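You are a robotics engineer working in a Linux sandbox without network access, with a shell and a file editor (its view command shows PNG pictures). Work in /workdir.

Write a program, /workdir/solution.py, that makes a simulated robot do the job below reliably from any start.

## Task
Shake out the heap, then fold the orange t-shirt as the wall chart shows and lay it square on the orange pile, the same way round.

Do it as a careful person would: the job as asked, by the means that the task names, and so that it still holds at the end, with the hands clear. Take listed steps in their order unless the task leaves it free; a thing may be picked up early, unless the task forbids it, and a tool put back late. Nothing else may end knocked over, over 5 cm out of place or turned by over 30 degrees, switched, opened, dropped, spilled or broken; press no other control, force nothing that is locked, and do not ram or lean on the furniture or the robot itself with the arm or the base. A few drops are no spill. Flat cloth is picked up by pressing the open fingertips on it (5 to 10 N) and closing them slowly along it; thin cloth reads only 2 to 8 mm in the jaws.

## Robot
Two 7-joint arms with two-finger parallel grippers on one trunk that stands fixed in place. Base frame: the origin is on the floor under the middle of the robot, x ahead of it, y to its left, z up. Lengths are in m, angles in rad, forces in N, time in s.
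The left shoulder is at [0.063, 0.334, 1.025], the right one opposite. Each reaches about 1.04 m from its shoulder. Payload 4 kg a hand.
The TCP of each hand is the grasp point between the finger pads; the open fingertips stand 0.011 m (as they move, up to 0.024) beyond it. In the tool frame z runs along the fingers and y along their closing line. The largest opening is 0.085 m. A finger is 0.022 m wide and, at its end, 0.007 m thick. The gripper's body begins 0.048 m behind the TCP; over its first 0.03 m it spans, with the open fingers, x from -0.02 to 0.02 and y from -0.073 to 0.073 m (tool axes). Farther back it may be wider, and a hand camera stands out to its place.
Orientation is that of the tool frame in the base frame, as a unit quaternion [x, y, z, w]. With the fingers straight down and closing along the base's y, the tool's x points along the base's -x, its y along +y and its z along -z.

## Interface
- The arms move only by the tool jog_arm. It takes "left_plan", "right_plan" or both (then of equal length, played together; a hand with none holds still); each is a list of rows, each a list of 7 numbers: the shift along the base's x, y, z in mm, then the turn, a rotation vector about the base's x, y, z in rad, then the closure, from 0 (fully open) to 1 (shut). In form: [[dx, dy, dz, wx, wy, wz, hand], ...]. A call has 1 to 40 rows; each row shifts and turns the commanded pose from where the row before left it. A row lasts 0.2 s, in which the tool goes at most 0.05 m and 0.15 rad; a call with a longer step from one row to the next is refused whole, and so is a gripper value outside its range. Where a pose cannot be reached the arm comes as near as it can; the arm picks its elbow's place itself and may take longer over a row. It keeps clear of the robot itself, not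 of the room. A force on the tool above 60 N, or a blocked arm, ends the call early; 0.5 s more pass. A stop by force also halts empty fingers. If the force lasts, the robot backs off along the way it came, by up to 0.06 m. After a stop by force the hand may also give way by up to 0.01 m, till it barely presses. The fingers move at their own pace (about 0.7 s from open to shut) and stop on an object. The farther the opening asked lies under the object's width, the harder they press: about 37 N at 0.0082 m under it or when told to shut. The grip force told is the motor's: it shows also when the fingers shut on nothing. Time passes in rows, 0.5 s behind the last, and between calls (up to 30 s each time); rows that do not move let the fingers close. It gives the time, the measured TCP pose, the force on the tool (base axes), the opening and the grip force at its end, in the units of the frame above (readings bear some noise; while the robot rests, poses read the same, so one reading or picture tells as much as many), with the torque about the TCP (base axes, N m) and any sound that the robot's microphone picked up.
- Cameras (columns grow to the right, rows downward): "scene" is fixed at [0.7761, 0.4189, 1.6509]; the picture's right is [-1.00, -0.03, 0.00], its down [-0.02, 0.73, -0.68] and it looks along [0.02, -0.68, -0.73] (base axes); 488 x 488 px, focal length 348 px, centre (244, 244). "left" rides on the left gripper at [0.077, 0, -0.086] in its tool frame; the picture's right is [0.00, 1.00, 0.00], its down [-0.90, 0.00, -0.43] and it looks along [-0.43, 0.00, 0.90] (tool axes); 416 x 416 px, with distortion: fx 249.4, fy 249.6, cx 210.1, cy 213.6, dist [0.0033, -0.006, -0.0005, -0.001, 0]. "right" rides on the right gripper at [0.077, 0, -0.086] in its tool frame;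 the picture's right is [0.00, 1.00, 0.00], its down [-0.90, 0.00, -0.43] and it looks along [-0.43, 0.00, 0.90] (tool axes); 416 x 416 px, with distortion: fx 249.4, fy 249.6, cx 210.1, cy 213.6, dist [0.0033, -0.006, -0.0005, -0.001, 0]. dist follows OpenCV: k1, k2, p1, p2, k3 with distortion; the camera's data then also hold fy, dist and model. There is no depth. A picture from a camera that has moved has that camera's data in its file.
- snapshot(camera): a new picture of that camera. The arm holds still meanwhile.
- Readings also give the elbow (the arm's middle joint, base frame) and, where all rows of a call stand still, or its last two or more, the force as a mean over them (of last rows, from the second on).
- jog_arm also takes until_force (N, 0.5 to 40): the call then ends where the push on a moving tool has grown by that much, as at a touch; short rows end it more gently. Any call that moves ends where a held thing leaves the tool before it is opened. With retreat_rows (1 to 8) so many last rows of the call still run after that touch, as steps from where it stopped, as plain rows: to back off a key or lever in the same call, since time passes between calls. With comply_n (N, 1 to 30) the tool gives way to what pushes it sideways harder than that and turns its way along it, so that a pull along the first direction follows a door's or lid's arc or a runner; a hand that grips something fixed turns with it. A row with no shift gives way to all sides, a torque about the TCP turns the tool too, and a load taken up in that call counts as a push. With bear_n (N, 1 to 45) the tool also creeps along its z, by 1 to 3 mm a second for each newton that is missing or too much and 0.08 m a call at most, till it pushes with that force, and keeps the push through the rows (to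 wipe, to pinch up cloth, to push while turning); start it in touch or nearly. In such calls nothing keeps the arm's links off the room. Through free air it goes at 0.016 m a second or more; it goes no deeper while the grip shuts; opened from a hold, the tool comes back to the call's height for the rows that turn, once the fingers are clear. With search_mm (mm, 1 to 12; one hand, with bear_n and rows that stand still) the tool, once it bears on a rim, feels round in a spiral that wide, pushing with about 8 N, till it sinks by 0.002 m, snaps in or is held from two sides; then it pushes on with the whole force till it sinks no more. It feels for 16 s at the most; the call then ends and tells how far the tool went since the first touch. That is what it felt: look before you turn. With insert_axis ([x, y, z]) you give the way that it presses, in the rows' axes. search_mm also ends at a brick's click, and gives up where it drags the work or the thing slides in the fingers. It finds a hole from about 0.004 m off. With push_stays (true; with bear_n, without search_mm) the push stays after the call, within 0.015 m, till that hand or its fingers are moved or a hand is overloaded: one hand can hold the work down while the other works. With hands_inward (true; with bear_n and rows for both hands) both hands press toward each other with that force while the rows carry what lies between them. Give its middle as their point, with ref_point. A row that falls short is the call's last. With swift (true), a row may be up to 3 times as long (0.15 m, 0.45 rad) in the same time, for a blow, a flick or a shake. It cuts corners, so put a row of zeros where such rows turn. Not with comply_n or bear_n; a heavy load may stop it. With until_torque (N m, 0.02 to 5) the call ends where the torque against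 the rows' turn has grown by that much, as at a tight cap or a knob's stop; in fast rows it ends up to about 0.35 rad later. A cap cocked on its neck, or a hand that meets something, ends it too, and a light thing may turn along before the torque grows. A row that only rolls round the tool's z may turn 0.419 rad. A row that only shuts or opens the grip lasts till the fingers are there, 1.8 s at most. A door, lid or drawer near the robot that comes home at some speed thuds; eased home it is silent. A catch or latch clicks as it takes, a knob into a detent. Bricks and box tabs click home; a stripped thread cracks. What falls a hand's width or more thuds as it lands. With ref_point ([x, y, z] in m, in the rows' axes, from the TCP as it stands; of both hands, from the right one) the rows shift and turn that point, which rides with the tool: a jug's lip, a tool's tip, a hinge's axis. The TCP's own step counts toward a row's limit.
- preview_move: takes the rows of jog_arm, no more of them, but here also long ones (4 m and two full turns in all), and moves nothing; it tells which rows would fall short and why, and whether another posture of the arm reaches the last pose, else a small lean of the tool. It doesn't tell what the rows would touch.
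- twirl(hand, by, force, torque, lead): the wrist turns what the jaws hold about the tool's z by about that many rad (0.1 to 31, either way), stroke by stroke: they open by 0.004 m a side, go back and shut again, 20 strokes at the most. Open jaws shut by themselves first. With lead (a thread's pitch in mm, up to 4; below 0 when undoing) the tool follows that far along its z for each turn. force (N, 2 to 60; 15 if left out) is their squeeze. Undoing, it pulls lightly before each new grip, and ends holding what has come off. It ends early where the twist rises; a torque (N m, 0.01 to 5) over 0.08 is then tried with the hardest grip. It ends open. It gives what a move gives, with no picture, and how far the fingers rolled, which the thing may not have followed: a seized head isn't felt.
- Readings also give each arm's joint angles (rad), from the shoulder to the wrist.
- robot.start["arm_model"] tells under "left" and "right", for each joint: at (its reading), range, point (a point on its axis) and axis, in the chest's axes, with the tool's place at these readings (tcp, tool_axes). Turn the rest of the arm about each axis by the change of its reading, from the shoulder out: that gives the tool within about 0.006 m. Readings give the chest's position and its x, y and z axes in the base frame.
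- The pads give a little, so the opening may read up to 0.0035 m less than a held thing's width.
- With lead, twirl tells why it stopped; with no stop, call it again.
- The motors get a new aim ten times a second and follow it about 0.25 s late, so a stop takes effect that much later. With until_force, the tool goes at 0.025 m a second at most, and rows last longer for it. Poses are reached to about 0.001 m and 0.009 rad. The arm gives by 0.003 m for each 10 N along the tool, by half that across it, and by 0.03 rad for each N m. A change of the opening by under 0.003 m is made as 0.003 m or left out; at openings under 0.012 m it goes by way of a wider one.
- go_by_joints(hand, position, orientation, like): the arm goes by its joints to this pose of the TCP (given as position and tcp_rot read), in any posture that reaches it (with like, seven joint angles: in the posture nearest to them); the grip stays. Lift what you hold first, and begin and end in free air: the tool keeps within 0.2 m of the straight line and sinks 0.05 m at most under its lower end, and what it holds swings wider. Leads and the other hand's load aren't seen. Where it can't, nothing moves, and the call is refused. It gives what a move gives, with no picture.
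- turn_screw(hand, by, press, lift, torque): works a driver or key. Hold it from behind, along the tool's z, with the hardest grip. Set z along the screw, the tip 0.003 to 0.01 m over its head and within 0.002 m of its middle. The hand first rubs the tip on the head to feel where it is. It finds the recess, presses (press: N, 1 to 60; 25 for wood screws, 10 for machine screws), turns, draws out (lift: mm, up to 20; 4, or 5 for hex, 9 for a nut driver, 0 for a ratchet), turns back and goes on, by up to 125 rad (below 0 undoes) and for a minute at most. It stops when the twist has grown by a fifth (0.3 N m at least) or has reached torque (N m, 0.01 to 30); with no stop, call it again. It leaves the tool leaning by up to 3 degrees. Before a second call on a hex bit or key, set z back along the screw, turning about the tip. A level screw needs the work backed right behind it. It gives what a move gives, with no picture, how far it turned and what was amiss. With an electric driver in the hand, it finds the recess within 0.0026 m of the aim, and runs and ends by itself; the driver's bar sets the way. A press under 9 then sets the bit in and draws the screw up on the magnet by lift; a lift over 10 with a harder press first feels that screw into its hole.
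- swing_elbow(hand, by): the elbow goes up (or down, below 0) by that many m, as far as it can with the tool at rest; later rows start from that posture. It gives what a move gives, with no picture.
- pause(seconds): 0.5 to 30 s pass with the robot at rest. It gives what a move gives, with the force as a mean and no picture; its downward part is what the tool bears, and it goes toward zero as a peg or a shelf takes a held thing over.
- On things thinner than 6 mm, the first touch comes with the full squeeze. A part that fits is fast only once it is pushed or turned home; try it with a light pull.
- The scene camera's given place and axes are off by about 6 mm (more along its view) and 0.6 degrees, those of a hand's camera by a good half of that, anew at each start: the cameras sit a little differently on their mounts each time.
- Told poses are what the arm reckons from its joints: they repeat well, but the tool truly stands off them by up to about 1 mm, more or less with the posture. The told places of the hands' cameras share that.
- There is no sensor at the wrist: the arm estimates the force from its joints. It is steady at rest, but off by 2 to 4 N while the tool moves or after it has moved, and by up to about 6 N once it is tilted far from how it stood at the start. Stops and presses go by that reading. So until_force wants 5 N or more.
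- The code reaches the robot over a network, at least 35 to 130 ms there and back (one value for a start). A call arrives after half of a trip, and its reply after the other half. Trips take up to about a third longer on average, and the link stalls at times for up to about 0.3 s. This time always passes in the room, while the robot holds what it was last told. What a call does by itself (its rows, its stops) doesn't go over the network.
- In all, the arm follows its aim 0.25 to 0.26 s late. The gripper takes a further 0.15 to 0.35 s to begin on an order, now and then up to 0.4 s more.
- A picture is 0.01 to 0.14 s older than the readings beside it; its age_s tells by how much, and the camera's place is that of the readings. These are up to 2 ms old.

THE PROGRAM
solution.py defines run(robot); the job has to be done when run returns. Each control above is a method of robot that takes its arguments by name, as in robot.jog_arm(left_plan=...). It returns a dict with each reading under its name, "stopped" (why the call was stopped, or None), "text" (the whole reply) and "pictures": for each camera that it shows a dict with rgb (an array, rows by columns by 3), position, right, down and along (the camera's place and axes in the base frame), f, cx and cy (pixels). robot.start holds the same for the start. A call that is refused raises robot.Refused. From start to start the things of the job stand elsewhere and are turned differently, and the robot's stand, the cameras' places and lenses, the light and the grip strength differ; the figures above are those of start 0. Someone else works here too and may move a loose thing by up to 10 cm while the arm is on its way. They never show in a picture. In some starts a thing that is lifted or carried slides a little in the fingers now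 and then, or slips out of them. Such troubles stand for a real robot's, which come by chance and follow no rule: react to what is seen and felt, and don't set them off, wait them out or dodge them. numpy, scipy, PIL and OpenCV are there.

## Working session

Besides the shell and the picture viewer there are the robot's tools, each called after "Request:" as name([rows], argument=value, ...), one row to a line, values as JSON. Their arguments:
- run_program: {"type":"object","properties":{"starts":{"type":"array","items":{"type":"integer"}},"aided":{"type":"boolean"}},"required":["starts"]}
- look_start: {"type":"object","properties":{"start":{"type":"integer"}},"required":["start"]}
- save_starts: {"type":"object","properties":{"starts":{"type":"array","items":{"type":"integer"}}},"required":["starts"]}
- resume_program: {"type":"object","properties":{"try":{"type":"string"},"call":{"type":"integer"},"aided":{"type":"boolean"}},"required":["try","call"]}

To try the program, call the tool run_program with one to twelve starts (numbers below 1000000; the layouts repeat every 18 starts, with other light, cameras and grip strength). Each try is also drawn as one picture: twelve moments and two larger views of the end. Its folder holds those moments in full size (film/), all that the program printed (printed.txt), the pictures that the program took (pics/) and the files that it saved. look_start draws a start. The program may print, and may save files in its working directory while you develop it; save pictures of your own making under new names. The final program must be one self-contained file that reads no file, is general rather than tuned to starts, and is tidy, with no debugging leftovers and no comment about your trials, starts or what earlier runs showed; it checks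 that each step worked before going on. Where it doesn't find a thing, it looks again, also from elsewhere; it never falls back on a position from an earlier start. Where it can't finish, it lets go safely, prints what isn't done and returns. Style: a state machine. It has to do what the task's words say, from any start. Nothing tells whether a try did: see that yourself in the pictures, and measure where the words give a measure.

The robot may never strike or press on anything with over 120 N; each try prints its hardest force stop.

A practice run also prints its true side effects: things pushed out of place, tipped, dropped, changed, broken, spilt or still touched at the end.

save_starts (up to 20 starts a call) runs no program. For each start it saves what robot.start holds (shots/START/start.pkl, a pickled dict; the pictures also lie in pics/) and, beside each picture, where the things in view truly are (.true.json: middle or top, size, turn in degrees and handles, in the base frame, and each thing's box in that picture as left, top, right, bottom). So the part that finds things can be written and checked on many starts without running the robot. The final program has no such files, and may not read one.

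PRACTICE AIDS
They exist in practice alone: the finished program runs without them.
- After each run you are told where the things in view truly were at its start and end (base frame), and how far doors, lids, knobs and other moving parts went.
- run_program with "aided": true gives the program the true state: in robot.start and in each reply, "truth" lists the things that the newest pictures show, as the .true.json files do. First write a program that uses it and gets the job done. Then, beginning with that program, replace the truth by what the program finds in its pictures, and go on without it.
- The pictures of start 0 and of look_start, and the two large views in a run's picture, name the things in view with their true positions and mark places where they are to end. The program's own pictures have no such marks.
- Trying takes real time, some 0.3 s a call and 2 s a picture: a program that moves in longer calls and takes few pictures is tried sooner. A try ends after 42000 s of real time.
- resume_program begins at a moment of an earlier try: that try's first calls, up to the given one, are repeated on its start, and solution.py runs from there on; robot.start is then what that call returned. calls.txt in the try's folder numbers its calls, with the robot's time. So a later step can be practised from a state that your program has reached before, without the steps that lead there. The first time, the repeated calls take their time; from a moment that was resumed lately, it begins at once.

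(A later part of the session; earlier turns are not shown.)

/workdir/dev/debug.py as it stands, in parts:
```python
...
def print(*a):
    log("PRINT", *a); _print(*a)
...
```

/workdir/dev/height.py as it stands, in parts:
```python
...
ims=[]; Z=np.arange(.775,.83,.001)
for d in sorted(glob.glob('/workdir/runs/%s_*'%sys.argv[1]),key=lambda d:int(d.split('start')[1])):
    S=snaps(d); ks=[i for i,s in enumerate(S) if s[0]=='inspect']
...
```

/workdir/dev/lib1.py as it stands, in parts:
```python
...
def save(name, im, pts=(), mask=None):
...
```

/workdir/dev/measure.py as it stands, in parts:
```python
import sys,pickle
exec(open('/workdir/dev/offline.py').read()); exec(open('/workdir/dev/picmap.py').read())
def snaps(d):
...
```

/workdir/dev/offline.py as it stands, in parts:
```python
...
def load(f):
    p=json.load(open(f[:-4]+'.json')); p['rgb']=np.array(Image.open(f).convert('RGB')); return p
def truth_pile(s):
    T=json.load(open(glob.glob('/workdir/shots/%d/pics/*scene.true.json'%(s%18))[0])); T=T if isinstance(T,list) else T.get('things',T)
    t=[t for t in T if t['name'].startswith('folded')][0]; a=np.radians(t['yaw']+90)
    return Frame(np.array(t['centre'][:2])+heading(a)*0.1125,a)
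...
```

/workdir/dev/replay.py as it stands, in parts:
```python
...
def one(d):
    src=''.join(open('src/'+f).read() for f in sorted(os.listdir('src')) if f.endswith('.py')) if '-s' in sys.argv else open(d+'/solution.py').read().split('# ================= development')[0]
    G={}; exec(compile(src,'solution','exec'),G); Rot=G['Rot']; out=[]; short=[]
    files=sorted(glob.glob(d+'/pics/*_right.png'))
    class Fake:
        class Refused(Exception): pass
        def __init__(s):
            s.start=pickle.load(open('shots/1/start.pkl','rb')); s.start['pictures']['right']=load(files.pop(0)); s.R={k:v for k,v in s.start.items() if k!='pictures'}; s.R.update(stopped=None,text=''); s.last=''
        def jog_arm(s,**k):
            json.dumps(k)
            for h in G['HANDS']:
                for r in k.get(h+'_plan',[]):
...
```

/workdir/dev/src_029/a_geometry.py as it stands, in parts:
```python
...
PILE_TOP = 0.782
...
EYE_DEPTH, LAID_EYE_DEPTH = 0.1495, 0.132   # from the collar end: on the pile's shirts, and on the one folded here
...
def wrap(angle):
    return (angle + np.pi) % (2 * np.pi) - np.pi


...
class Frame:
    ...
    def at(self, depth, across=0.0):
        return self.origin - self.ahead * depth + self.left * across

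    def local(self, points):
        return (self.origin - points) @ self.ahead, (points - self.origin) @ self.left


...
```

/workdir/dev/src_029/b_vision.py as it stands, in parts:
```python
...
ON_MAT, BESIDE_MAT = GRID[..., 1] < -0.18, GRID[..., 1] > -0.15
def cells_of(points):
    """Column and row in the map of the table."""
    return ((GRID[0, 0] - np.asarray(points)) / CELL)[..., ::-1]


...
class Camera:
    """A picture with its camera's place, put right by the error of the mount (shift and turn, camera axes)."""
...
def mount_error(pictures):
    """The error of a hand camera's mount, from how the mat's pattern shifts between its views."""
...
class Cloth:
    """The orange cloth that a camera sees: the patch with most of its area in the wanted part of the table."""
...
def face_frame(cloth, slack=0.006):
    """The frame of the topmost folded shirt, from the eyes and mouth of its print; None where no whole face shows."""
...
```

Request:
run_program(starts=[200,201,202,203,204,205,206,207,208,209,210,211])

```text
start 200: the program ran to its end; ended at 469 s after 157 calls; force stops 0; side effects: none; picture: runs/029_start200/film.png
truly, at the start (base frame, m): orange t-shirt middle [0.524, -0.341, 0.772], its own corners (two of the hem, then the upper outer ends) [[0.445, -0.345, 0.741], [0.517, -0.336, 0.741], [0.574, -0.439, 0.741], [0.469, -0.264, 0.741]], the middle of its top edge [0.608, -0.363, 0.745], 21% lying open; folded orange t-shirt middle [0.581, -0.001, 0.771], turned -86.0 degrees; folded orange t-shirt middle [0.593, 0.005, 0.75], turned -89.0 degrees
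truly, at the end (base frame, m): orange t-shirt middle [0.566, -0.002, 0.794], its own corners (two of the hem, then the upper outer ends) [[0.68, 0.085, 0.799], [0.68, -0.034, 0.789], [0.582, -0.029, 0.791], [0.602, 0.015, 0.795]], the middle of its top edge [0.668, 0.005, 0.787], 27% lying open; folded orange t-shirt middle [0.581, -0.001, 0.771], turned -86.0 degrees; folded orange t-shirt middle [0.593, 0.005, 0.75], turned -89.0 degrees
The shirt lies folded on the pile.

start 201: the program ran to its end; ended at 326 s after 116 calls; force stops 0; side effects: none; picture: runs/029_start201/film.png
truly, at the start (base frame, m): orange t-shirt middle [0.521, -0.337, 0.775], its own corners (two of the hem, then the upper outer ends) [[0.528, -0.293, 0.741], [0.548, -0.343, 0.742], [0.531, -0.452, 0.741], [0.463, -0.297, 0.741]], the middle of its top edge [0.521, -0.366, 0.796], 18% lying open; folded orange t-shirt middle [0.607, -0.037, 0.771], turned -89.0 degrees; folded orange t-shirt middle [0.617, -0.033, 0.75], turned -92.0 degrees
truly, at the end (base frame, m): orange t-shirt middle [0.603, -0.034, 0.795], its own corners (two of the hem, then the upper outer ends) [[0.712, 0.035, 0.788], [0.704, -0.099, 0.791], [0.63, -0.041, 0.792], [0.659, 0.01, 0.792]], the middle of its top edge [0.708, -0.038, 0.785], 28% lying open; folded orange t-shirt middle [0.607, -0.037, 0.771], turned -89.0 degrees; folded orange t-shirt middle [0.617, -0.033, 0.75], turned -92.0 degrees
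The shirt lies folded on the pile.

start 202: the program ran to its end; ended at 719 s after 257 calls; force stops 0; side effects: none; picture: runs/029_start202/film.png
truly, at the start (base frame, m): orange t-shirt middle [0.518, -0.359, 0.772], its own corners (two of the hem, then the upper outer ends) [[0.597, -0.355, 0.741], [0.525, -0.364, 0.741], [0.469, -0.261, 0.741], [0.573, -0.436, 0.741]], the middle of its top edge [0.434, -0.337, 0.745], 20% lying open; folded orange t-shirt middle [0.695, -0.03, 0.771], turned -64.0 degrees; folded orange t-shirt middle [0.702, -0.025, 0.75], turned -66.0 degrees
truly, at the end (base frame, m): orange t-shirt middle [0.686, -0.032, 0.795], its own corners (two of the hem, then the upper outer ends) [[0.75, 0.08, 0.79], [0.787, -0.026, 0.796], [0.702, -0.017, 0.796], [0.724, -0.056, 0.797]], the middle of its top edge [0.779, 0.017, 0.788], 27% lying open
open_up: stopped in row 4 (left hand): the held thing left the tool; the commanded pose is now the measured one
The shirt lies folded on the pile.

start 203: the program ran to its end; ended at 532 s after 181 calls; force stops 0; side effects: none; picture: runs/029_start203/film.png
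truly, at the start (base frame, m): orange t-shirt middle [0.521, -0.363, 0.775], its own corners (two of the hem, then the upper outer ends) [[0.514, -0.407, 0.741], [0.494, -0.357, 0.742], [0.512, -0.247, 0.741], [0.579, -0.402, 0.741]], the middle of its top edge [0.522, -0.333, 0.797], 18% lying open; folded orange t-shirt middle [0.659, -0.035, 0.771], turned -66.0 degrees; folded orange t-shirt middle [0.667, -0.028, 0.75], turned -69.0 degrees
truly, at the end (base frame, m): orange t-shirt middle [0.653, -0.036, 0.796], its own corners (two of the hem, then the upper outer ends) [[0.733, 0.075, 0.797], [0.77, -0.05, 0.792], [0.673, -0.044, 0.796], [0.686, -0.062, 0.801]], the middle of its top edge [0.749, 0.008, 0.791], 28% lying open
The shirt lies folded on the pile.

start 204: the program ran to its end; ended at 514 s after 172 calls; force stops 0; side effects: none; picture: runs/029_start204/film.png
truly, at the start (base frame, m): orange t-shirt middle [0.524, -0.341, 0.772], its own corners (two of the hem, then the upper outer ends) [[0.445, -0.345, 0.741], [0.517, -0.336, 0.741], [0.574, -0.439, 0.741], [0.469, -0.264, 0.741]], the middle of its top edge [0.608, -0.363, 0.745], 21% lying open; folded orange t-shirt middle [0.61, -0.014, 0.771], turned -74.0 degrees; folded orange t-shirt middle [0.619, -0.002, 0.75], turned -77.0 degrees
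truly, at the end (base frame, m): orange t-shirt middle [0.599, -0.018, 0.795], its own corners (two of the hem, then the upper outer ends) [[0.689, 0.083, 0.798], [0.714, -0.045, 0.796], [0.618, -0.049, 0.792], [0.635, 0.018, 0.789]], the middle of its top edge [0.696, 0.0, 0.786], 28% lying open; folded orange t-shirt middle [0.61, -0.014, 0.771], turned -74.0 degrees; folded orange t-shirt middle [0.619, -0.002, 0.75], turned -77.0 degrees
The shirt lies folded on the pile.

start 205: the program ran to its end; ended at 588 s after 206 calls; force stops 0; side effects: none; picture: runs/029_start205/film.png
truly, at the start (base frame, m): orange t-shirt middle [0.518, -0.359, 0.772], its own corners (two of the hem, then the upper outer ends) [[0.597, -0.355, 0.741], [0.525, -0.364, 0.741], [0.469, -0.261, 0.741], [0.573, -0.436, 0.741]], the middle of its top edge [0.434, -0.337, 0.745], 20% lying open; folded orange t-shirt middle [0.615, -0.007, 0.771], turned -101.0 degrees; folded orange t-shirt middle [0.625, -0.009, 0.75], turned -103.0 degrees; pumpkin lid middle [0.686, -0.865, 0.777], turned -90.0 degrees
truly, at the end (base frame, m): orange t-shirt middle [0.605, -0.005, 0.794], its own corners (two of the hem, then the upper outer ends) [[0.729, 0.04, 0.789], [0.689, -0.063, 0.792], [0.645, -0.03, 0.787], [0.638, 0.009, 0.793]], the middle of its top edge [0.714, -0.015, 0.783], 28% lying open; folded orange t-shirt middle [0.615, -0.007, 0.771], turned -101.0 degrees; folded orange t-shirt middle [0.625, -0.009, 0.75], turned -103.0 degrees
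The shirt lies folded on the pile.

start 206: the program ran to its end; ended at 966 s after 349 calls; force stops 0; side effects: none; picture: runs/029_start206/film.png
truly, at the start (base frame, m): orange t-shirt middle [0.521, -0.363, 0.775], its own corners (two of the hem, then the upper outer ends) [[0.514, -0.407, 0.741], [0.494, -0.357, 0.742], [0.512, -0.247, 0.741], [0.579, -0.402, 0.741]], the middle of its top edge [0.522, -0.333, 0.797], 18% lying open; folded orange t-shirt middle [0.632, -0.044, 0.771], turned -101.0 degrees; folded orange t-shirt middle [0.642, -0.046, 0.75], turned -103.0 degrees; pumpkin lid middle [0.687, -0.865, 0.777], turned -90.0 degrees
truly, at the end (base frame, m): orange t-shirt middle [0.622, -0.042, 0.794], its own corners (two of the hem, then the upper outer ends) [[0.75, 0.009, 0.792], [0.725, -0.114, 0.791], [0.646, -0.056, 0.786], [0.678, -0.017, 0.791]], the middle of its top edge [0.722, -0.059, 0.793], 27% lying open
The shirt lies folded on the pile.

start 207: the program ran to its end; ended at 581 s after 204 calls; force stops 0; side effects: none; picture: runs/029_start207/film.png
truly, at the start (base frame, m): orange t-shirt middle [0.518, -0.359, 0.772], its own corners (two of the hem, then the upper outer ends) [[0.597, -0.355, 0.741], [0.525, -0.364, 0.741], [0.469, -0.261, 0.741], [0.573, -0.436, 0.741]], the middle of its top edge [0.434, -0.337, 0.745], 20% lying open; folded orange t-shirt middle [0.631, -0.025, 0.771], turned -107.0 degrees; folded orange t-shirt middle [0.641, -0.024, 0.75], turned -110.0 degrees
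truly, at the end (base frame, m): orange t-shirt middle [0.617, -0.023, 0.795], its own corners (two of the hem, then the upper outer ends) [[0.742, 0.007, 0.795], [0.712, -0.101, 0.797], [0.63, -0.024, 0.791], [0.632, -0.036, 0.792]], the middle of its top edge [0.712, -0.057, 0.793], 26% lying open; folded orange t-shirt middle [0.631, -0.025, 0.771], turned -107.0 degrees; folded orange t-shirt middle [0.641, -0.024, 0.75], turned -110.0 degrees
The shirt lies folded on the pile.

start 208: the program ran to its end; ended at 527 s after 180 calls; force stops 0; side effects: none; picture: runs/029_start208/film.png
truly, at the start (base frame, m): orange t-shirt middle [0.521, -0.363, 0.775], its own corners (two of the hem, then the upper outer ends) [[0.514, -0.407, 0.741], [0.494, -0.357, 0.742], [0.512, -0.247, 0.741], [0.579, -0.403, 0.741]], the middle of its top edge [0.522, -0.334, 0.797], 18% lying open; folded orange t-shirt middle [0.628, -0.032, 0.771], turned -110.0 degrees; folded orange t-shirt middle [0.637, -0.029, 0.75], turned -112.0 degrees; pumpkin lid middle [0.686, -0.865, 0.777], turned -90.0 degrees
truly, at the end (base frame, m): orange t-shirt middle [0.618, -0.033, 0.795], its own corners (two of the hem, then the upper outer ends) [[0.746, -0.004, 0.797], [0.708, -0.109, 0.796], [0.63, -0.041, 0.797], [0.643, -0.081, 0.8]], the middle of its top edge [0.709, -0.083, 0.796], 27% lying open; folded orange t-shirt middle [0.628, -0.032, 0.771], turned -110.0 degrees
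The shirt lies folded on the pile.

start 209: the program ran to its end; ended at 706 s after 253 calls; force stops 0; side effects: none; picture: runs/029_start209/film.png
truly, at the start (base frame, m): orange t-shirt middle [0.524, -0.341, 0.772], its own corners (two of the hem, then the upper outer ends) [[0.445, -0.345, 0.741], [0.517, -0.336, 0.741], [0.574, -0.439, 0.741], [0.469, -0.264, 0.741]], the middle of its top edge [0.608, -0.363, 0.745], 21% lying open; folded orange t-shirt middle [0.681, -0.016, 0.771], turned -100.0 degrees; folded orange t-shirt middle [0.691, -0.018, 0.75], turned -103.0 degrees
truly, at the end (base frame, m): orange t-shirt middle [0.669, -0.013, 0.794], its own corners (two of the hem, then the upper outer ends) [[0.781, 0.024, 0.793], [0.774, -0.079, 0.788], [0.674, -0.027, 0.795], [0.717, 0.015, 0.794]], the middle of its top edge [0.772, -0.039, 0.784], 27% lying open
The shirt lies folded on the pile.

start 210: the program ran to its end; ended at 623 s after 222 calls; force stops 0; side effects: none; picture: runs/029_start210/film.png
truly, at the start (base frame, m): orange t-shirt middle [0.524, -0.341, 0.772], its own corners (two of the hem, then the upper outer ends) [[0.445, -0.345, 0.741], [0.517, -0.336, 0.741], [0.574, -0.439, 0.741], [0.469, -0.264, 0.741]], the middle of its top edge [0.608, -0.363, 0.745], 21% lying open; folded orange t-shirt middle [0.666, -0.019, 0.771], turned -73.0 degrees; folded orange t-shirt middle [0.675, -0.007, 0.75], turned -76.0 degrees; pumpkin lid middle [0.687, -0.865, 0.777], turned -90.0 degrees
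truly, at the end (base frame, m): orange t-shirt middle [0.651, -0.023, 0.795], its own corners (two of the hem, then the upper outer ends) [[0.732, 0.084, 0.796], [0.743, -0.023, 0.786], [0.677, -0.027, 0.79], [0.699, -0.059, 0.803]], the middle of its top edge [0.753, 0.013, 0.783], 27% lying open; folded orange t-shirt middle [0.666, -0.019, 0.771], turned -73.0 degrees
The shirt lies folded on the pile.

start 211: the program ran to its end; ended at 349 s after 117 calls; force stops 0; side effects: none; picture: runs/029_start211/film.png
truly, at the start (base frame, m): orange t-shirt middle [0.521, -0.337, 0.775], its own corners (two of the hem, then the upper outer ends) [[0.528, -0.293, 0.741], [0.548, -0.343, 0.742], [0.531, -0.453, 0.741], [0.463, -0.297, 0.741]], the middle of its top edge [0.52, -0.367, 0.796], 18% lying open; folded orange t-shirt middle [0.66, -0.031, 0.771], turned -115.0 degrees; folded orange t-shirt middle [0.669, -0.026, 0.75], turned -117.0 degrees
truly, at the end (base frame, m): orange t-shirt middle [0.654, -0.029, 0.794], its own corners (two of the hem, then the upper outer ends) [[0.774, -0.015, 0.79], [0.727, -0.111, 0.795], [0.694, -0.05, 0.787], [0.714, -0.027, 0.798]], the middle of its top edge [0.748, -0.075, 0.784], 27% lying open
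The shirt lies folded on the pile.
```

```bash
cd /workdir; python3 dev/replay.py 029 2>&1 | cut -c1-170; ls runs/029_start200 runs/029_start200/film
python3 - <<'EOF'
import glob,numpy as np
from PIL import Image,ImageDraw
ims=[]
for d in sorted(glob.glob('/workdir/runs/029_*')):
    im=Image.open(d+'/film.png').convert('RGB'); a=im.crop((120,600,520,1000)); ImageDraw.Draw(a).text((4,4),d[-3:],fill=(255,255,255)); ims.append(np.array(a))
Image.fromarray(np.vstack([np.hstack(ims[i:i+4]) for i in range(0,12,4)])).save('/workdir/m.png')
EOF
```

```text
200: SH o sp swap o sp L s s R H T I
  inspect [196] -> None face=F(0.697 0.012 6.2deg) beyond=0.003 offset=[0.014,-0.0] turn=0.044
  PRINT The shirt lies folded on the pile.
201: SH o sp L s s R H T I
  inspect [148] -> None face=F(0.743 -0.040 -1.1deg) beyond=0.006 offset=[-0.004,-0.0] turn=-0.039
  PRINT The shirt lies folded on the pile.
202: SH o o (26 pictures unused)
  !! picture runs/029_start202/pics/077_right.png is from elsewhere
203: SH o o sp swap o sp L s s R H T I
  inspect [220] -> None face=F(0.773 0.025 26.6deg) beyond=0.004 offset=[0.003,0.002] turn=0.053
  PRINT The shirt lies folded on the pile.
204: SH o sp swap o sp sp L s s R H T I
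  inspect [211] -> None face=F(0.733 0.018 14.5deg) beyond=0.004 offset=[0.004,-0.001] turn=-0.032
  PRINT The shirt lies folded on the pile.
205: SH o o o SH o o sp L s s R H T I
  inspect [248] -> None face=F(0.743 -0.020 -8.8deg) beyond=0.001 offset=[0.004,0.005] turn=0.025
  PRINT The shirt lies folded on the pile.
206: SH o sp swap o sp L s s R SH o o o sp L s s R SH o o sp L s s R H T I
  inspect [400] -> None face=F(0.748 -0.076 -13.1deg) beyond=0.005 offset=[0.01,-0.003] turn=-0.045
  PRINT The shirt lies folded on the pile.
207: SH o o o SH o o sp L s s R H T I
  inspect [245] -> None face=F(0.743 -0.069 -16.1deg) beyond=0.006 offset=[0.012,-0.012] turn=0.007
  PRINT The shirt lies folded on the pile.
208: SH o o sp swap o sp L s s R H T I
  inspect [219] -> None face=F(0.742 -0.093 -21.8deg) beyond=0.002 offset=[0.004,-0.013] turn=-0.035
  PRINT The shirt lies folded on the pile.
209: SH o o SH o o o o swap o sp L s s R H T I
  inspect [299] -> None face=F(0.801 -0.049 -10.9deg) beyond=0.003 offset=[0.006,-0.009] turn=-0.021
  PRINT The shirt lies folded on the pile.
210: SH o o o o SH o o sp L s s R H T I
  inspect [265] -> None face=F(0.781 0.016 17.9deg) beyond=0.003 offset=[0.009,-0.004] turn=0.014
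  PRINT The shirt lies folded on the pile.
211: SH o sp L s s R H T I
  inspect [150] -> None face=F(0.778 -0.083 -22.1deg) beyond=0.002 offset=[0.001,-0.005] turn=0.040
  PRINT The shirt lies folded on the pile.
runs/029_start200:
calls.txt
film
film.png
pics
printed.txt
solution.py

runs/029_start200/film:
00_0s.png
01_24s.png
02_49s.png
03_78s.png
04_105s.png
05_137s.png
06_167s.png
07_211s.png
08_266s.png
09_332s.png
10_397s.png
11_469s.png
```

View /workdir/m.png

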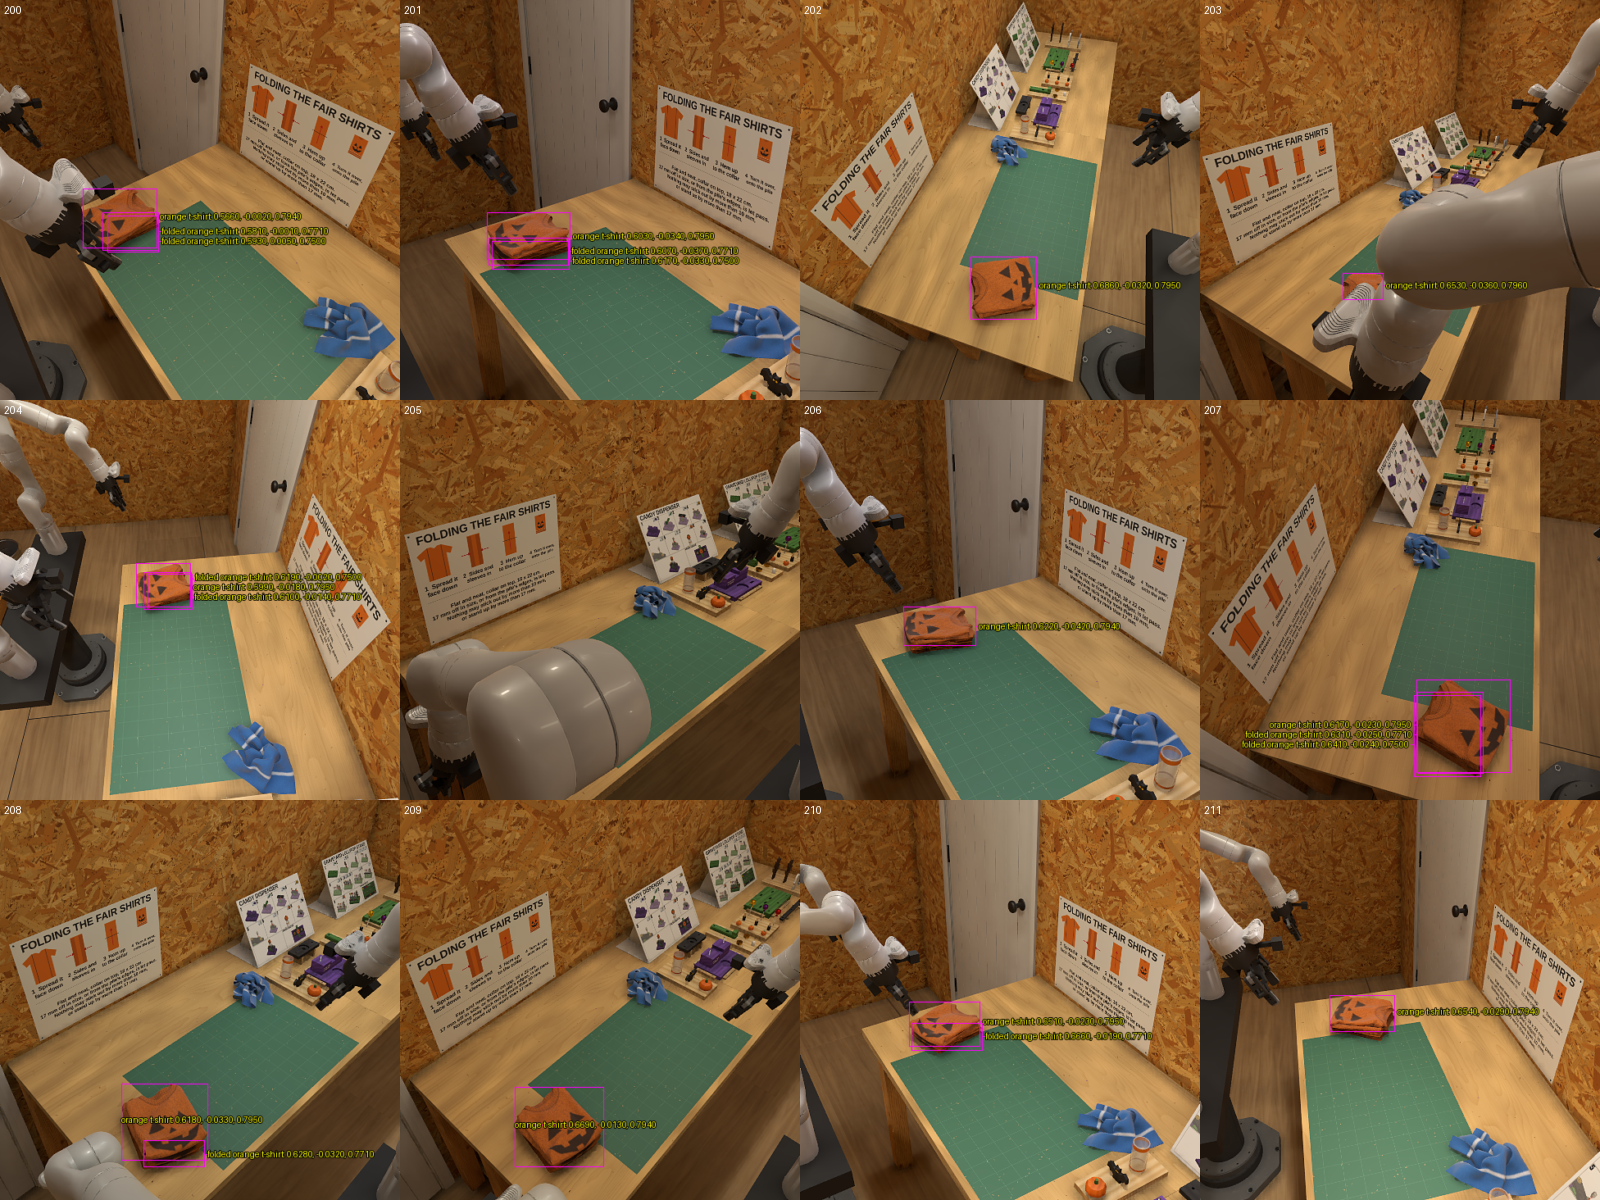

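```bash
cd /workdir; cat > dev/final_look.py <<'EOF'
"""final_look.py RUN : last picture of each try from above in the true pile frame, with edge measures"""
import sys,pickle
exec(open('/workdir/dev/offline.py').read())
ims=[];R=[]
for d in sorted(glob.glob('/workdir/runs/%s_*'%sys.argv[1]),key=lambda d:int(d.split('start')[1])):
    n=int(d.split('start')[1]); fs=sorted(glob.glob(d+'/pics/*_right.png')); mount=mount_error([load(f) for f in fs[:4]])
    pile=truth_pile(n); cam=Camera(load(fs[-1]),mount)
    c=Cloth(cam,PILE_TOP+.015,BESIDE_MAT); top=Cloth(cam,PILE_TOP+.022,BESIDE_MAT)
    g=np.arange(-150,150)*.001; P=pile.at(.1125+g[:,None,None],-g[None,15:-15,None]); cells=np.float32(cells_of(P))
    im=cv2.remap(top.image,cells[...,0],cells[...,1],cv2.INTER_CUBIC); im=cv2.resize(im,None,fx=1.5,fy=1.5,interpolation=cv2.INTER_CUBIC)
    cv2.rectangle(im,(int(1.5*(135-94.5)),int(1.5*(150-114.5))),(int(1.5*(135+94.5)),int(1.5*(150+114.5))),(255,255,255),1); cv2.line(im,(202,0),(202,50),(255,255,255))
    cv2.putText(im,str(n),(3,18),0,.7,(255,255,255),2); ims.append(im)
    de,ac=pile.local(c.points); e=np.array([-de.min()-.002,de.max()-.227,ac.max()-.0945,-ac.min()-.0945])
    f=face_frame(Cloth(cam,PILE_TOP+.028,BESIDE_MAT),.012)
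    print(n,'beyond collar/fold/left/right mm',(e*1e3).round().astype(int),'eyes',None if f is None else ((np.array(pile.local(f.at(EYE_DEPTH)))*1e3).round().astype(int),round(np.degrees(wrap(f.angle-pile.angle)),1)))
while len(ims)%4: ims.append(ims[0]*0)
Image.fromarray(np.vstack([np.hstack(ims[i:i+4]) for i in range(0,len(ims),4)])).save('/workdir/m.png')
EOF
python3 dev/final_look.py 029
python3 - <<'EOF'
import numpy as np
D={200:([.566,-.002],[.668,.005],[.581,-.001],-86),201:([.603,-.034],[.708,-.038],[.607,-.037],-89),202:([.686,-.032],[.779,.017],[.695,-.03],-64),203:([.653,-.036],[.749,.008],[.659,-.035],-66),204:([.599,-.018],[.696,0],[.61,-.014],-74),205:([.605,-.005],[.714,-.015],[.615,-.007],-101),206:([.622,-.042],[.722,-.059],[.632,-.044],-101),207:([.617,-.023],[.712,-.057],[.631,-.025],-107),208:([.618,-.033],[.709,-.083],[.628,-.032],-110),209:([.669,-.013],[.772,-.039],[.681,-.016],-100),210:([.651,-.023],[.753,.013],[.666,-.019],-73),211:([.654,-.029],[.748,-.075],[.66,-.031],-115)}
for n,(m,k,p,y) in D.items():
    a=np.radians(y+90); M=np.array([[np.cos(a),np.sin(a)],[-np.sin(a),np.cos(a)]]); print(n,'middle ahead/left',(1e3*M@np.subtract(m,p)).round(),'neck',(1e3*M@np.subtract(k,p)).round())
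EOF
```

```text
200 beyond collar/fold/left/right mm [-5 -7  1 -4] eyes (array([145,  -1]), np.float64(2.2))
201 beyond collar/fold/left/right mm [-3 -7  5 -3] eyes (array([126,   0]), np.float64(-2.1))
202 beyond collar/fold/left/right mm [ -6  -4   7 -10] eyes (array([131,   6]), np.float64(-1.3))
203 beyond collar/fold/left/right mm [ -2 -12   1  -1] eyes (array([133,   2]), np.float64(2.6))
204 beyond collar/fold/left/right mm [-11  -4   4  -1] eyes (array([135,   1]), np.float64(-1.5))
205 beyond collar/fold/left/right mm [-5 -6 -1 -2] eyes (array([133,   6]), np.float64(2.2))
206 beyond collar/fold/left/right mm [-9 -7  4 -2] eyes (array([142,  -4]), np.float64(-2.1))
207 beyond collar/fold/left/right mm [-10  -6  -4   3] eyes (array([142, -12]), np.float64(0.9))
208 beyond collar/fold/left/right mm [-7 -8  0  1] eyes (array([134, -14]), np.float64(-1.8))
209 beyond collar/fold/left/right mm [-10  -4   3  -5] eyes (array([139,  -9]), np.float64(-0.9))
210 beyond collar/fold/left/right mm [-11  -1   3  -4] eyes (array([142,  -2]), np.float64(0.9))
211 beyond collar/fold/left/right mm [-7 -7  0  1] eyes (array([133,  -5]), np.float64(2.9))
200 middle ahead/left [-15.   0.] neck [87. -0.]
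201 middle ahead/left [-4.  3.] neck [101.  -3.]
202 middle ahead/left [-9.  2.] neck [96.  5.]
203 middle ahead/left [-6.  2.] neck [100.   3.]
204 middle ahead/left [-12.  -1.] neck [ 87. -10.]
205 middle ahead/left [-10.   0.] neck [99. 11.]
206 middle ahead/left [-10.   0.] neck [91.  2.]
207 middle ahead/left [-14.  -2.] neck [87. -7.]
208 middle ahead/left [-9. -4.] neck [ 94. -20.]
209 middle ahead/left [-12.   1.] neck [94. -7.]
210 middle ahead/left [-16.   1.] neck [93.  5.]
211 middle ahead/left [-6. -1.] neck [98. -3.]
```

View /workdir/m.png

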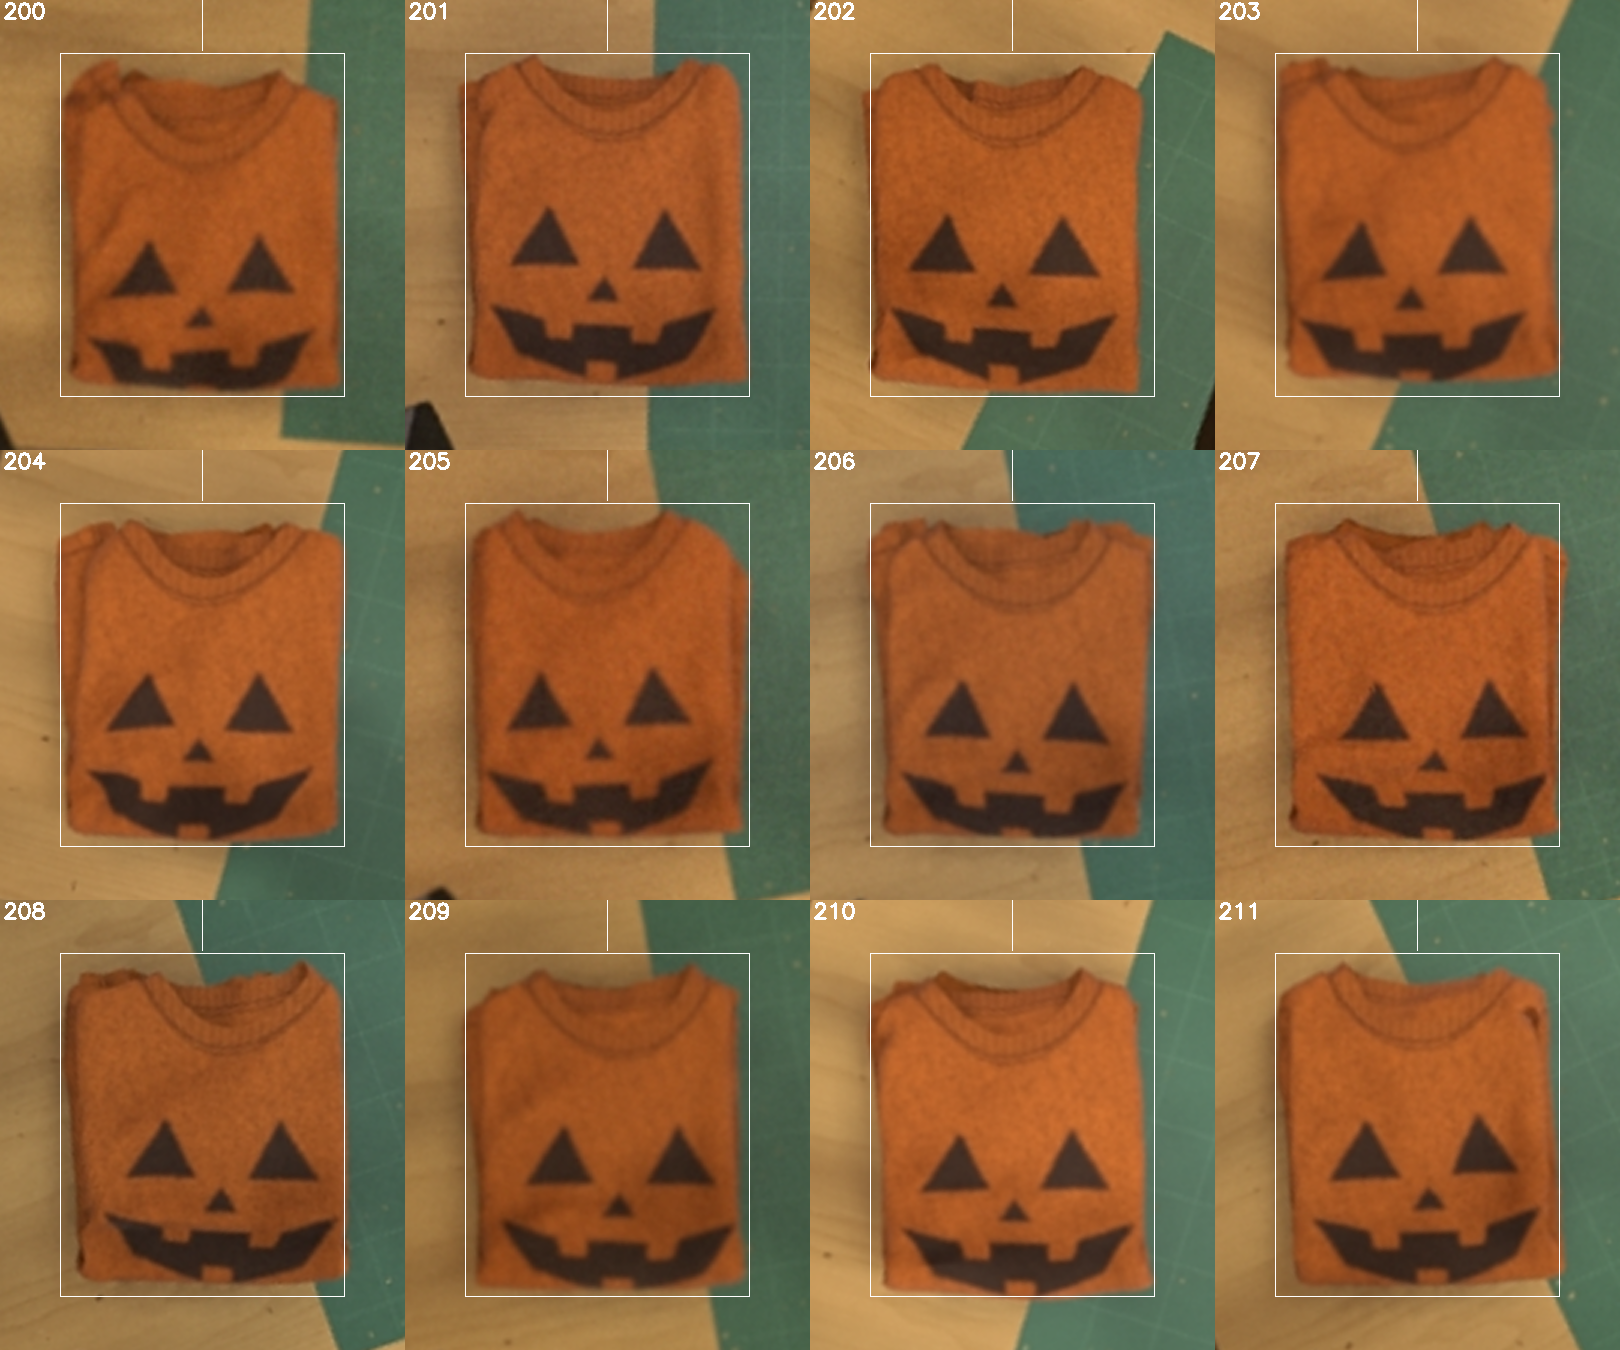

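```bash
cd /workdir; python3 dev/replay.py 029 -v > tmp/r029.txt 2>&1; grep -E "^[0-9]|fold_right|fold_hem|turn_over" tmp/r029.txt | sed 's/square=[^ ]* //' | cut -c1-210 | grep -E "^[0-9]|fold_right" ; grep turn_over tmp/r029.txt | grep -oE "(width|quality|turned_up)=[^ ]*" | paste - - -; ls tmp/maps/029_start206 | tr '\n' ' '; cat mont.py
```

```text
200: SH o sp swap o sp L s s R H T I
  slide_over [154] -> fold_right hem=F(0.776 -0.283 0.3deg) clear=-0.198 goal=F(0.780 -0.285 0.0deg)
  fold_right [154] -> fold_hem depth=0.315 reach=0.233 place=[0.462,-0.508]
201: SH o sp L s s R H T I
  slide_over [104] -> fold_right hem=F(0.778 -0.282 0.8deg) clear=-0.198 goal=F(0.780 -0.285 0.0deg)
  fold_right [104] -> fold_hem depth=0.325 reach=0.238 place=[0.456,-0.514]
202: SH o o (26 pictures unused)
203: SH o o sp swap o sp L s s R H T I
  slide_over [179] -> fold_right hem=F(0.778 -0.284 0.3deg) clear=-0.198 goal=F(0.780 -0.285 0.0deg)
  fold_right [179] -> fold_hem depth=0.315 reach=0.234 place=[0.464,-0.51]
204: SH o sp swap o sp sp L s s R H T I
  slide_over [171] -> fold_right hem=F(0.778 -0.282 0.7deg) clear=-0.198 goal=F(0.780 -0.285 0.0deg)
  fold_right [171] -> fold_hem depth=0.315 reach=0.228 place=[0.466,-0.504]
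205: SH o o o SH o o sp L s s R H T I
  slide_over [206] -> fold_right hem=F(0.778 -0.284 0.3deg) clear=-0.198 goal=F(0.780 -0.285 0.0deg)
  fold_right [206] -> fold_hem depth=0.325 reach=0.230 place=[0.454,-0.506]
206: SH o sp swap o sp L s s R SH o o o sp L s s R SH o o sp L s s R H T I
  slide_over [155] -> fold_right hem=F(0.780 -0.310 -3.9deg) clear=-0.223 goal=F(0.780 -0.310 -4.1deg)
  fold_right [155] -> shake_out depth=0.315 reach=0.186
  slide_over [271] -> fold_right hem=F(0.778 -0.310 -3.7deg) clear=-0.224 goal=F(0.780 -0.311 -4.2deg)
  fold_right [271] -> shake_out depth=0.335 reach=0.208
  slide_over [362] -> fold_right hem=F(0.778 -0.313 -4.5deg) clear=-0.223 goal=F(0.780 -0.310 -4.2deg)
  fold_right [362] -> fold_hem depth=0.325 reach=0.246 place=[0.435,-0.522]
207: SH o o o SH o o sp L s s R H T I
  slide_over [205] -> fold_right hem=F(0.777 -0.302 -2.6deg) clear=-0.215 goal=F(0.780 -0.302 -2.7deg)
  fold_right [205] -> fold_hem depth=0.315 reach=0.245 place=[0.452,-0.522]
208: SH o o sp swap o sp L s s R H T I
  slide_over [179] -> fold_right hem=F(0.782 -0.311 -4.2deg) clear=-0.225 goal=F(0.780 -0.312 -4.4deg)
  fold_right [179] -> fold_hem depth=0.315 reach=0.244 place=[0.451,-0.522]
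209: SH o o SH o o o o swap o sp L s s R H T I
  slide_over [259] -> fold_right hem=F(0.778 -0.286 0.2deg) clear=-0.198 goal=F(0.780 -0.285 0.0deg)
  fold_right [259] -> fold_hem depth=0.315 reach=0.240 place=[0.464,-0.518]
210: SH o o o o SH o o sp L s s R H T I
  slide_over [224] -> fold_right hem=F(0.778 -0.285 -0.0deg) clear=-0.198 goal=F(0.780 -0.285 0.0deg)
  fold_right [224] -> fold_hem depth=0.315 reach=0.245 place=[0.463,-0.52]
211: SH o sp L s s R H T I
  slide_over [106] -> fold_right hem=F(0.776 -0.316 -5.1deg) clear=-0.229 goal=F(0.780 -0.316 -5.1deg)
  fold_right [106] -> fold_hem depth=0.325 reach=0.240 place=[0.432,-0.516]
width=0.182	quality=1.000	turned_up=0.222
width=0.188	quality=1.000	turned_up=0.215
width=0.186	quality=1.000	turned_up=0.217
width=0.186	quality=1.000	turned_up=0.213
width=0.180	quality=1.000	turned_up=0.209
width=0.175	quality=1.000	turned_up=0.219
width=0.180	quality=1.000	turned_up=0.219
width=0.181	quality=1.000	turned_up=0.216
width=0.178	quality=1.000	turned_up=0.213
width=0.179	quality=1.000	turned_up=0.211
width=0.181	quality=1.000	turned_up=0.212
rec.pkl v019_shake_out.png v035_open_up.png v059_assess.png v078_assess.png v092_open_up.png v113_assess.png v130_assess.png v133_fold_left.png v145_slide_over.png v155_slide_over.png v158_shake_out.png v170_open_up.png v190_assess.png v192_open_up.png v211_assess.png v213_open_up.png v232_assess.png v247_assess.png v250_fold_left.png v261_slide_over.png v271_slide_over.png v274_shake_out.png v285_open_up.png v303_assess.png v305_open_up.png v324_assess.png v339_assess.png v342_fold_left.png v353_slide_over.png v362_slide_over.png v373_fold_hem.png v387_turn_over.png import sys,glob,cv2,numpy as np
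from PIL import Image
# usage: mont.py out width cols files...
out,size,cols=sys.argv[1],int(sys.argv[2]),int(sys.argv[3])
ims=[]
for f in sys.argv[4:]:
    try: im=np.array(Image.open(f).convert('RGB'))
    except Exception: im=np.zeros((10,20,3),np.uint8)
    h,w=im.shape[:2]; s=size/w
    c=cv2.resize(im,(size,int(h*s)),interpolation=cv2.INTER_CUBIC if s>1 else cv2.INTER_AREA)
    parts=f.split('/'); lab=(parts[1].split('start')[-1]+':' if parts[0]=='runs' else '')+parts[-1][:-4]
    cv2.putText(c,lab,(3,14),0,0.45,(0,0,0),3); cv2.putText(c,lab,(3,14),0,0.45,(255,255,255),1)
    ims.append(c)
while len(ims)%cols: ims.append(np.zeros((5,size,3),np.uint8))
rows=[]
for i in range(0,len(ims),cols):
    H=max(a.shape[0] for a in ims[i:i+cols])
    rows.append(np.hstack([np.vstack([a,np.zeros((H-a.shape[0],size,3),np.uint8)]) for a in ims[i:i+cols]]))
Image.fromarray(np.vstack(rows)).save(out)
```

```bash
cd /workdir; cat > dev/sheet.py <<'EOF'
import sys,cv2,numpy as np
from PIL import Image
cols=int(sys.argv[1]); W=1600//cols; ims=[]
for f in sys.argv[2:]:
    a=np.array(Image.open(f).convert('RGB'))[70:340,170:490]; a=cv2.resize(a,(W,int(W*270/320)),interpolation=cv2.INTER_AREA if W<320 else cv2.INTER_CUBIC)
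    cv2.putText(a,f.split('start')[-1][:-4],(3,13),0,.42,(255,255,255),1); ims.append(a)
while len(ims)%cols: ims.append(ims[0]*0)
Image.fromarray(np.vstack([np.hstack(ims[i:i+cols]) for i in range(0,len(ims),cols)])).save('/workdir/m.png')
EOF
M=tmp/maps/029_start206; python3 dev/sheet.py 4 $M/v113_assess.png $M/v133* $M/v145* $M/v155* $M/v232* $M/v250* $M/v261* $M/v271* $M/v324* $M/v342* $M/v353* $M/v362*
```

```text
(no output)
```

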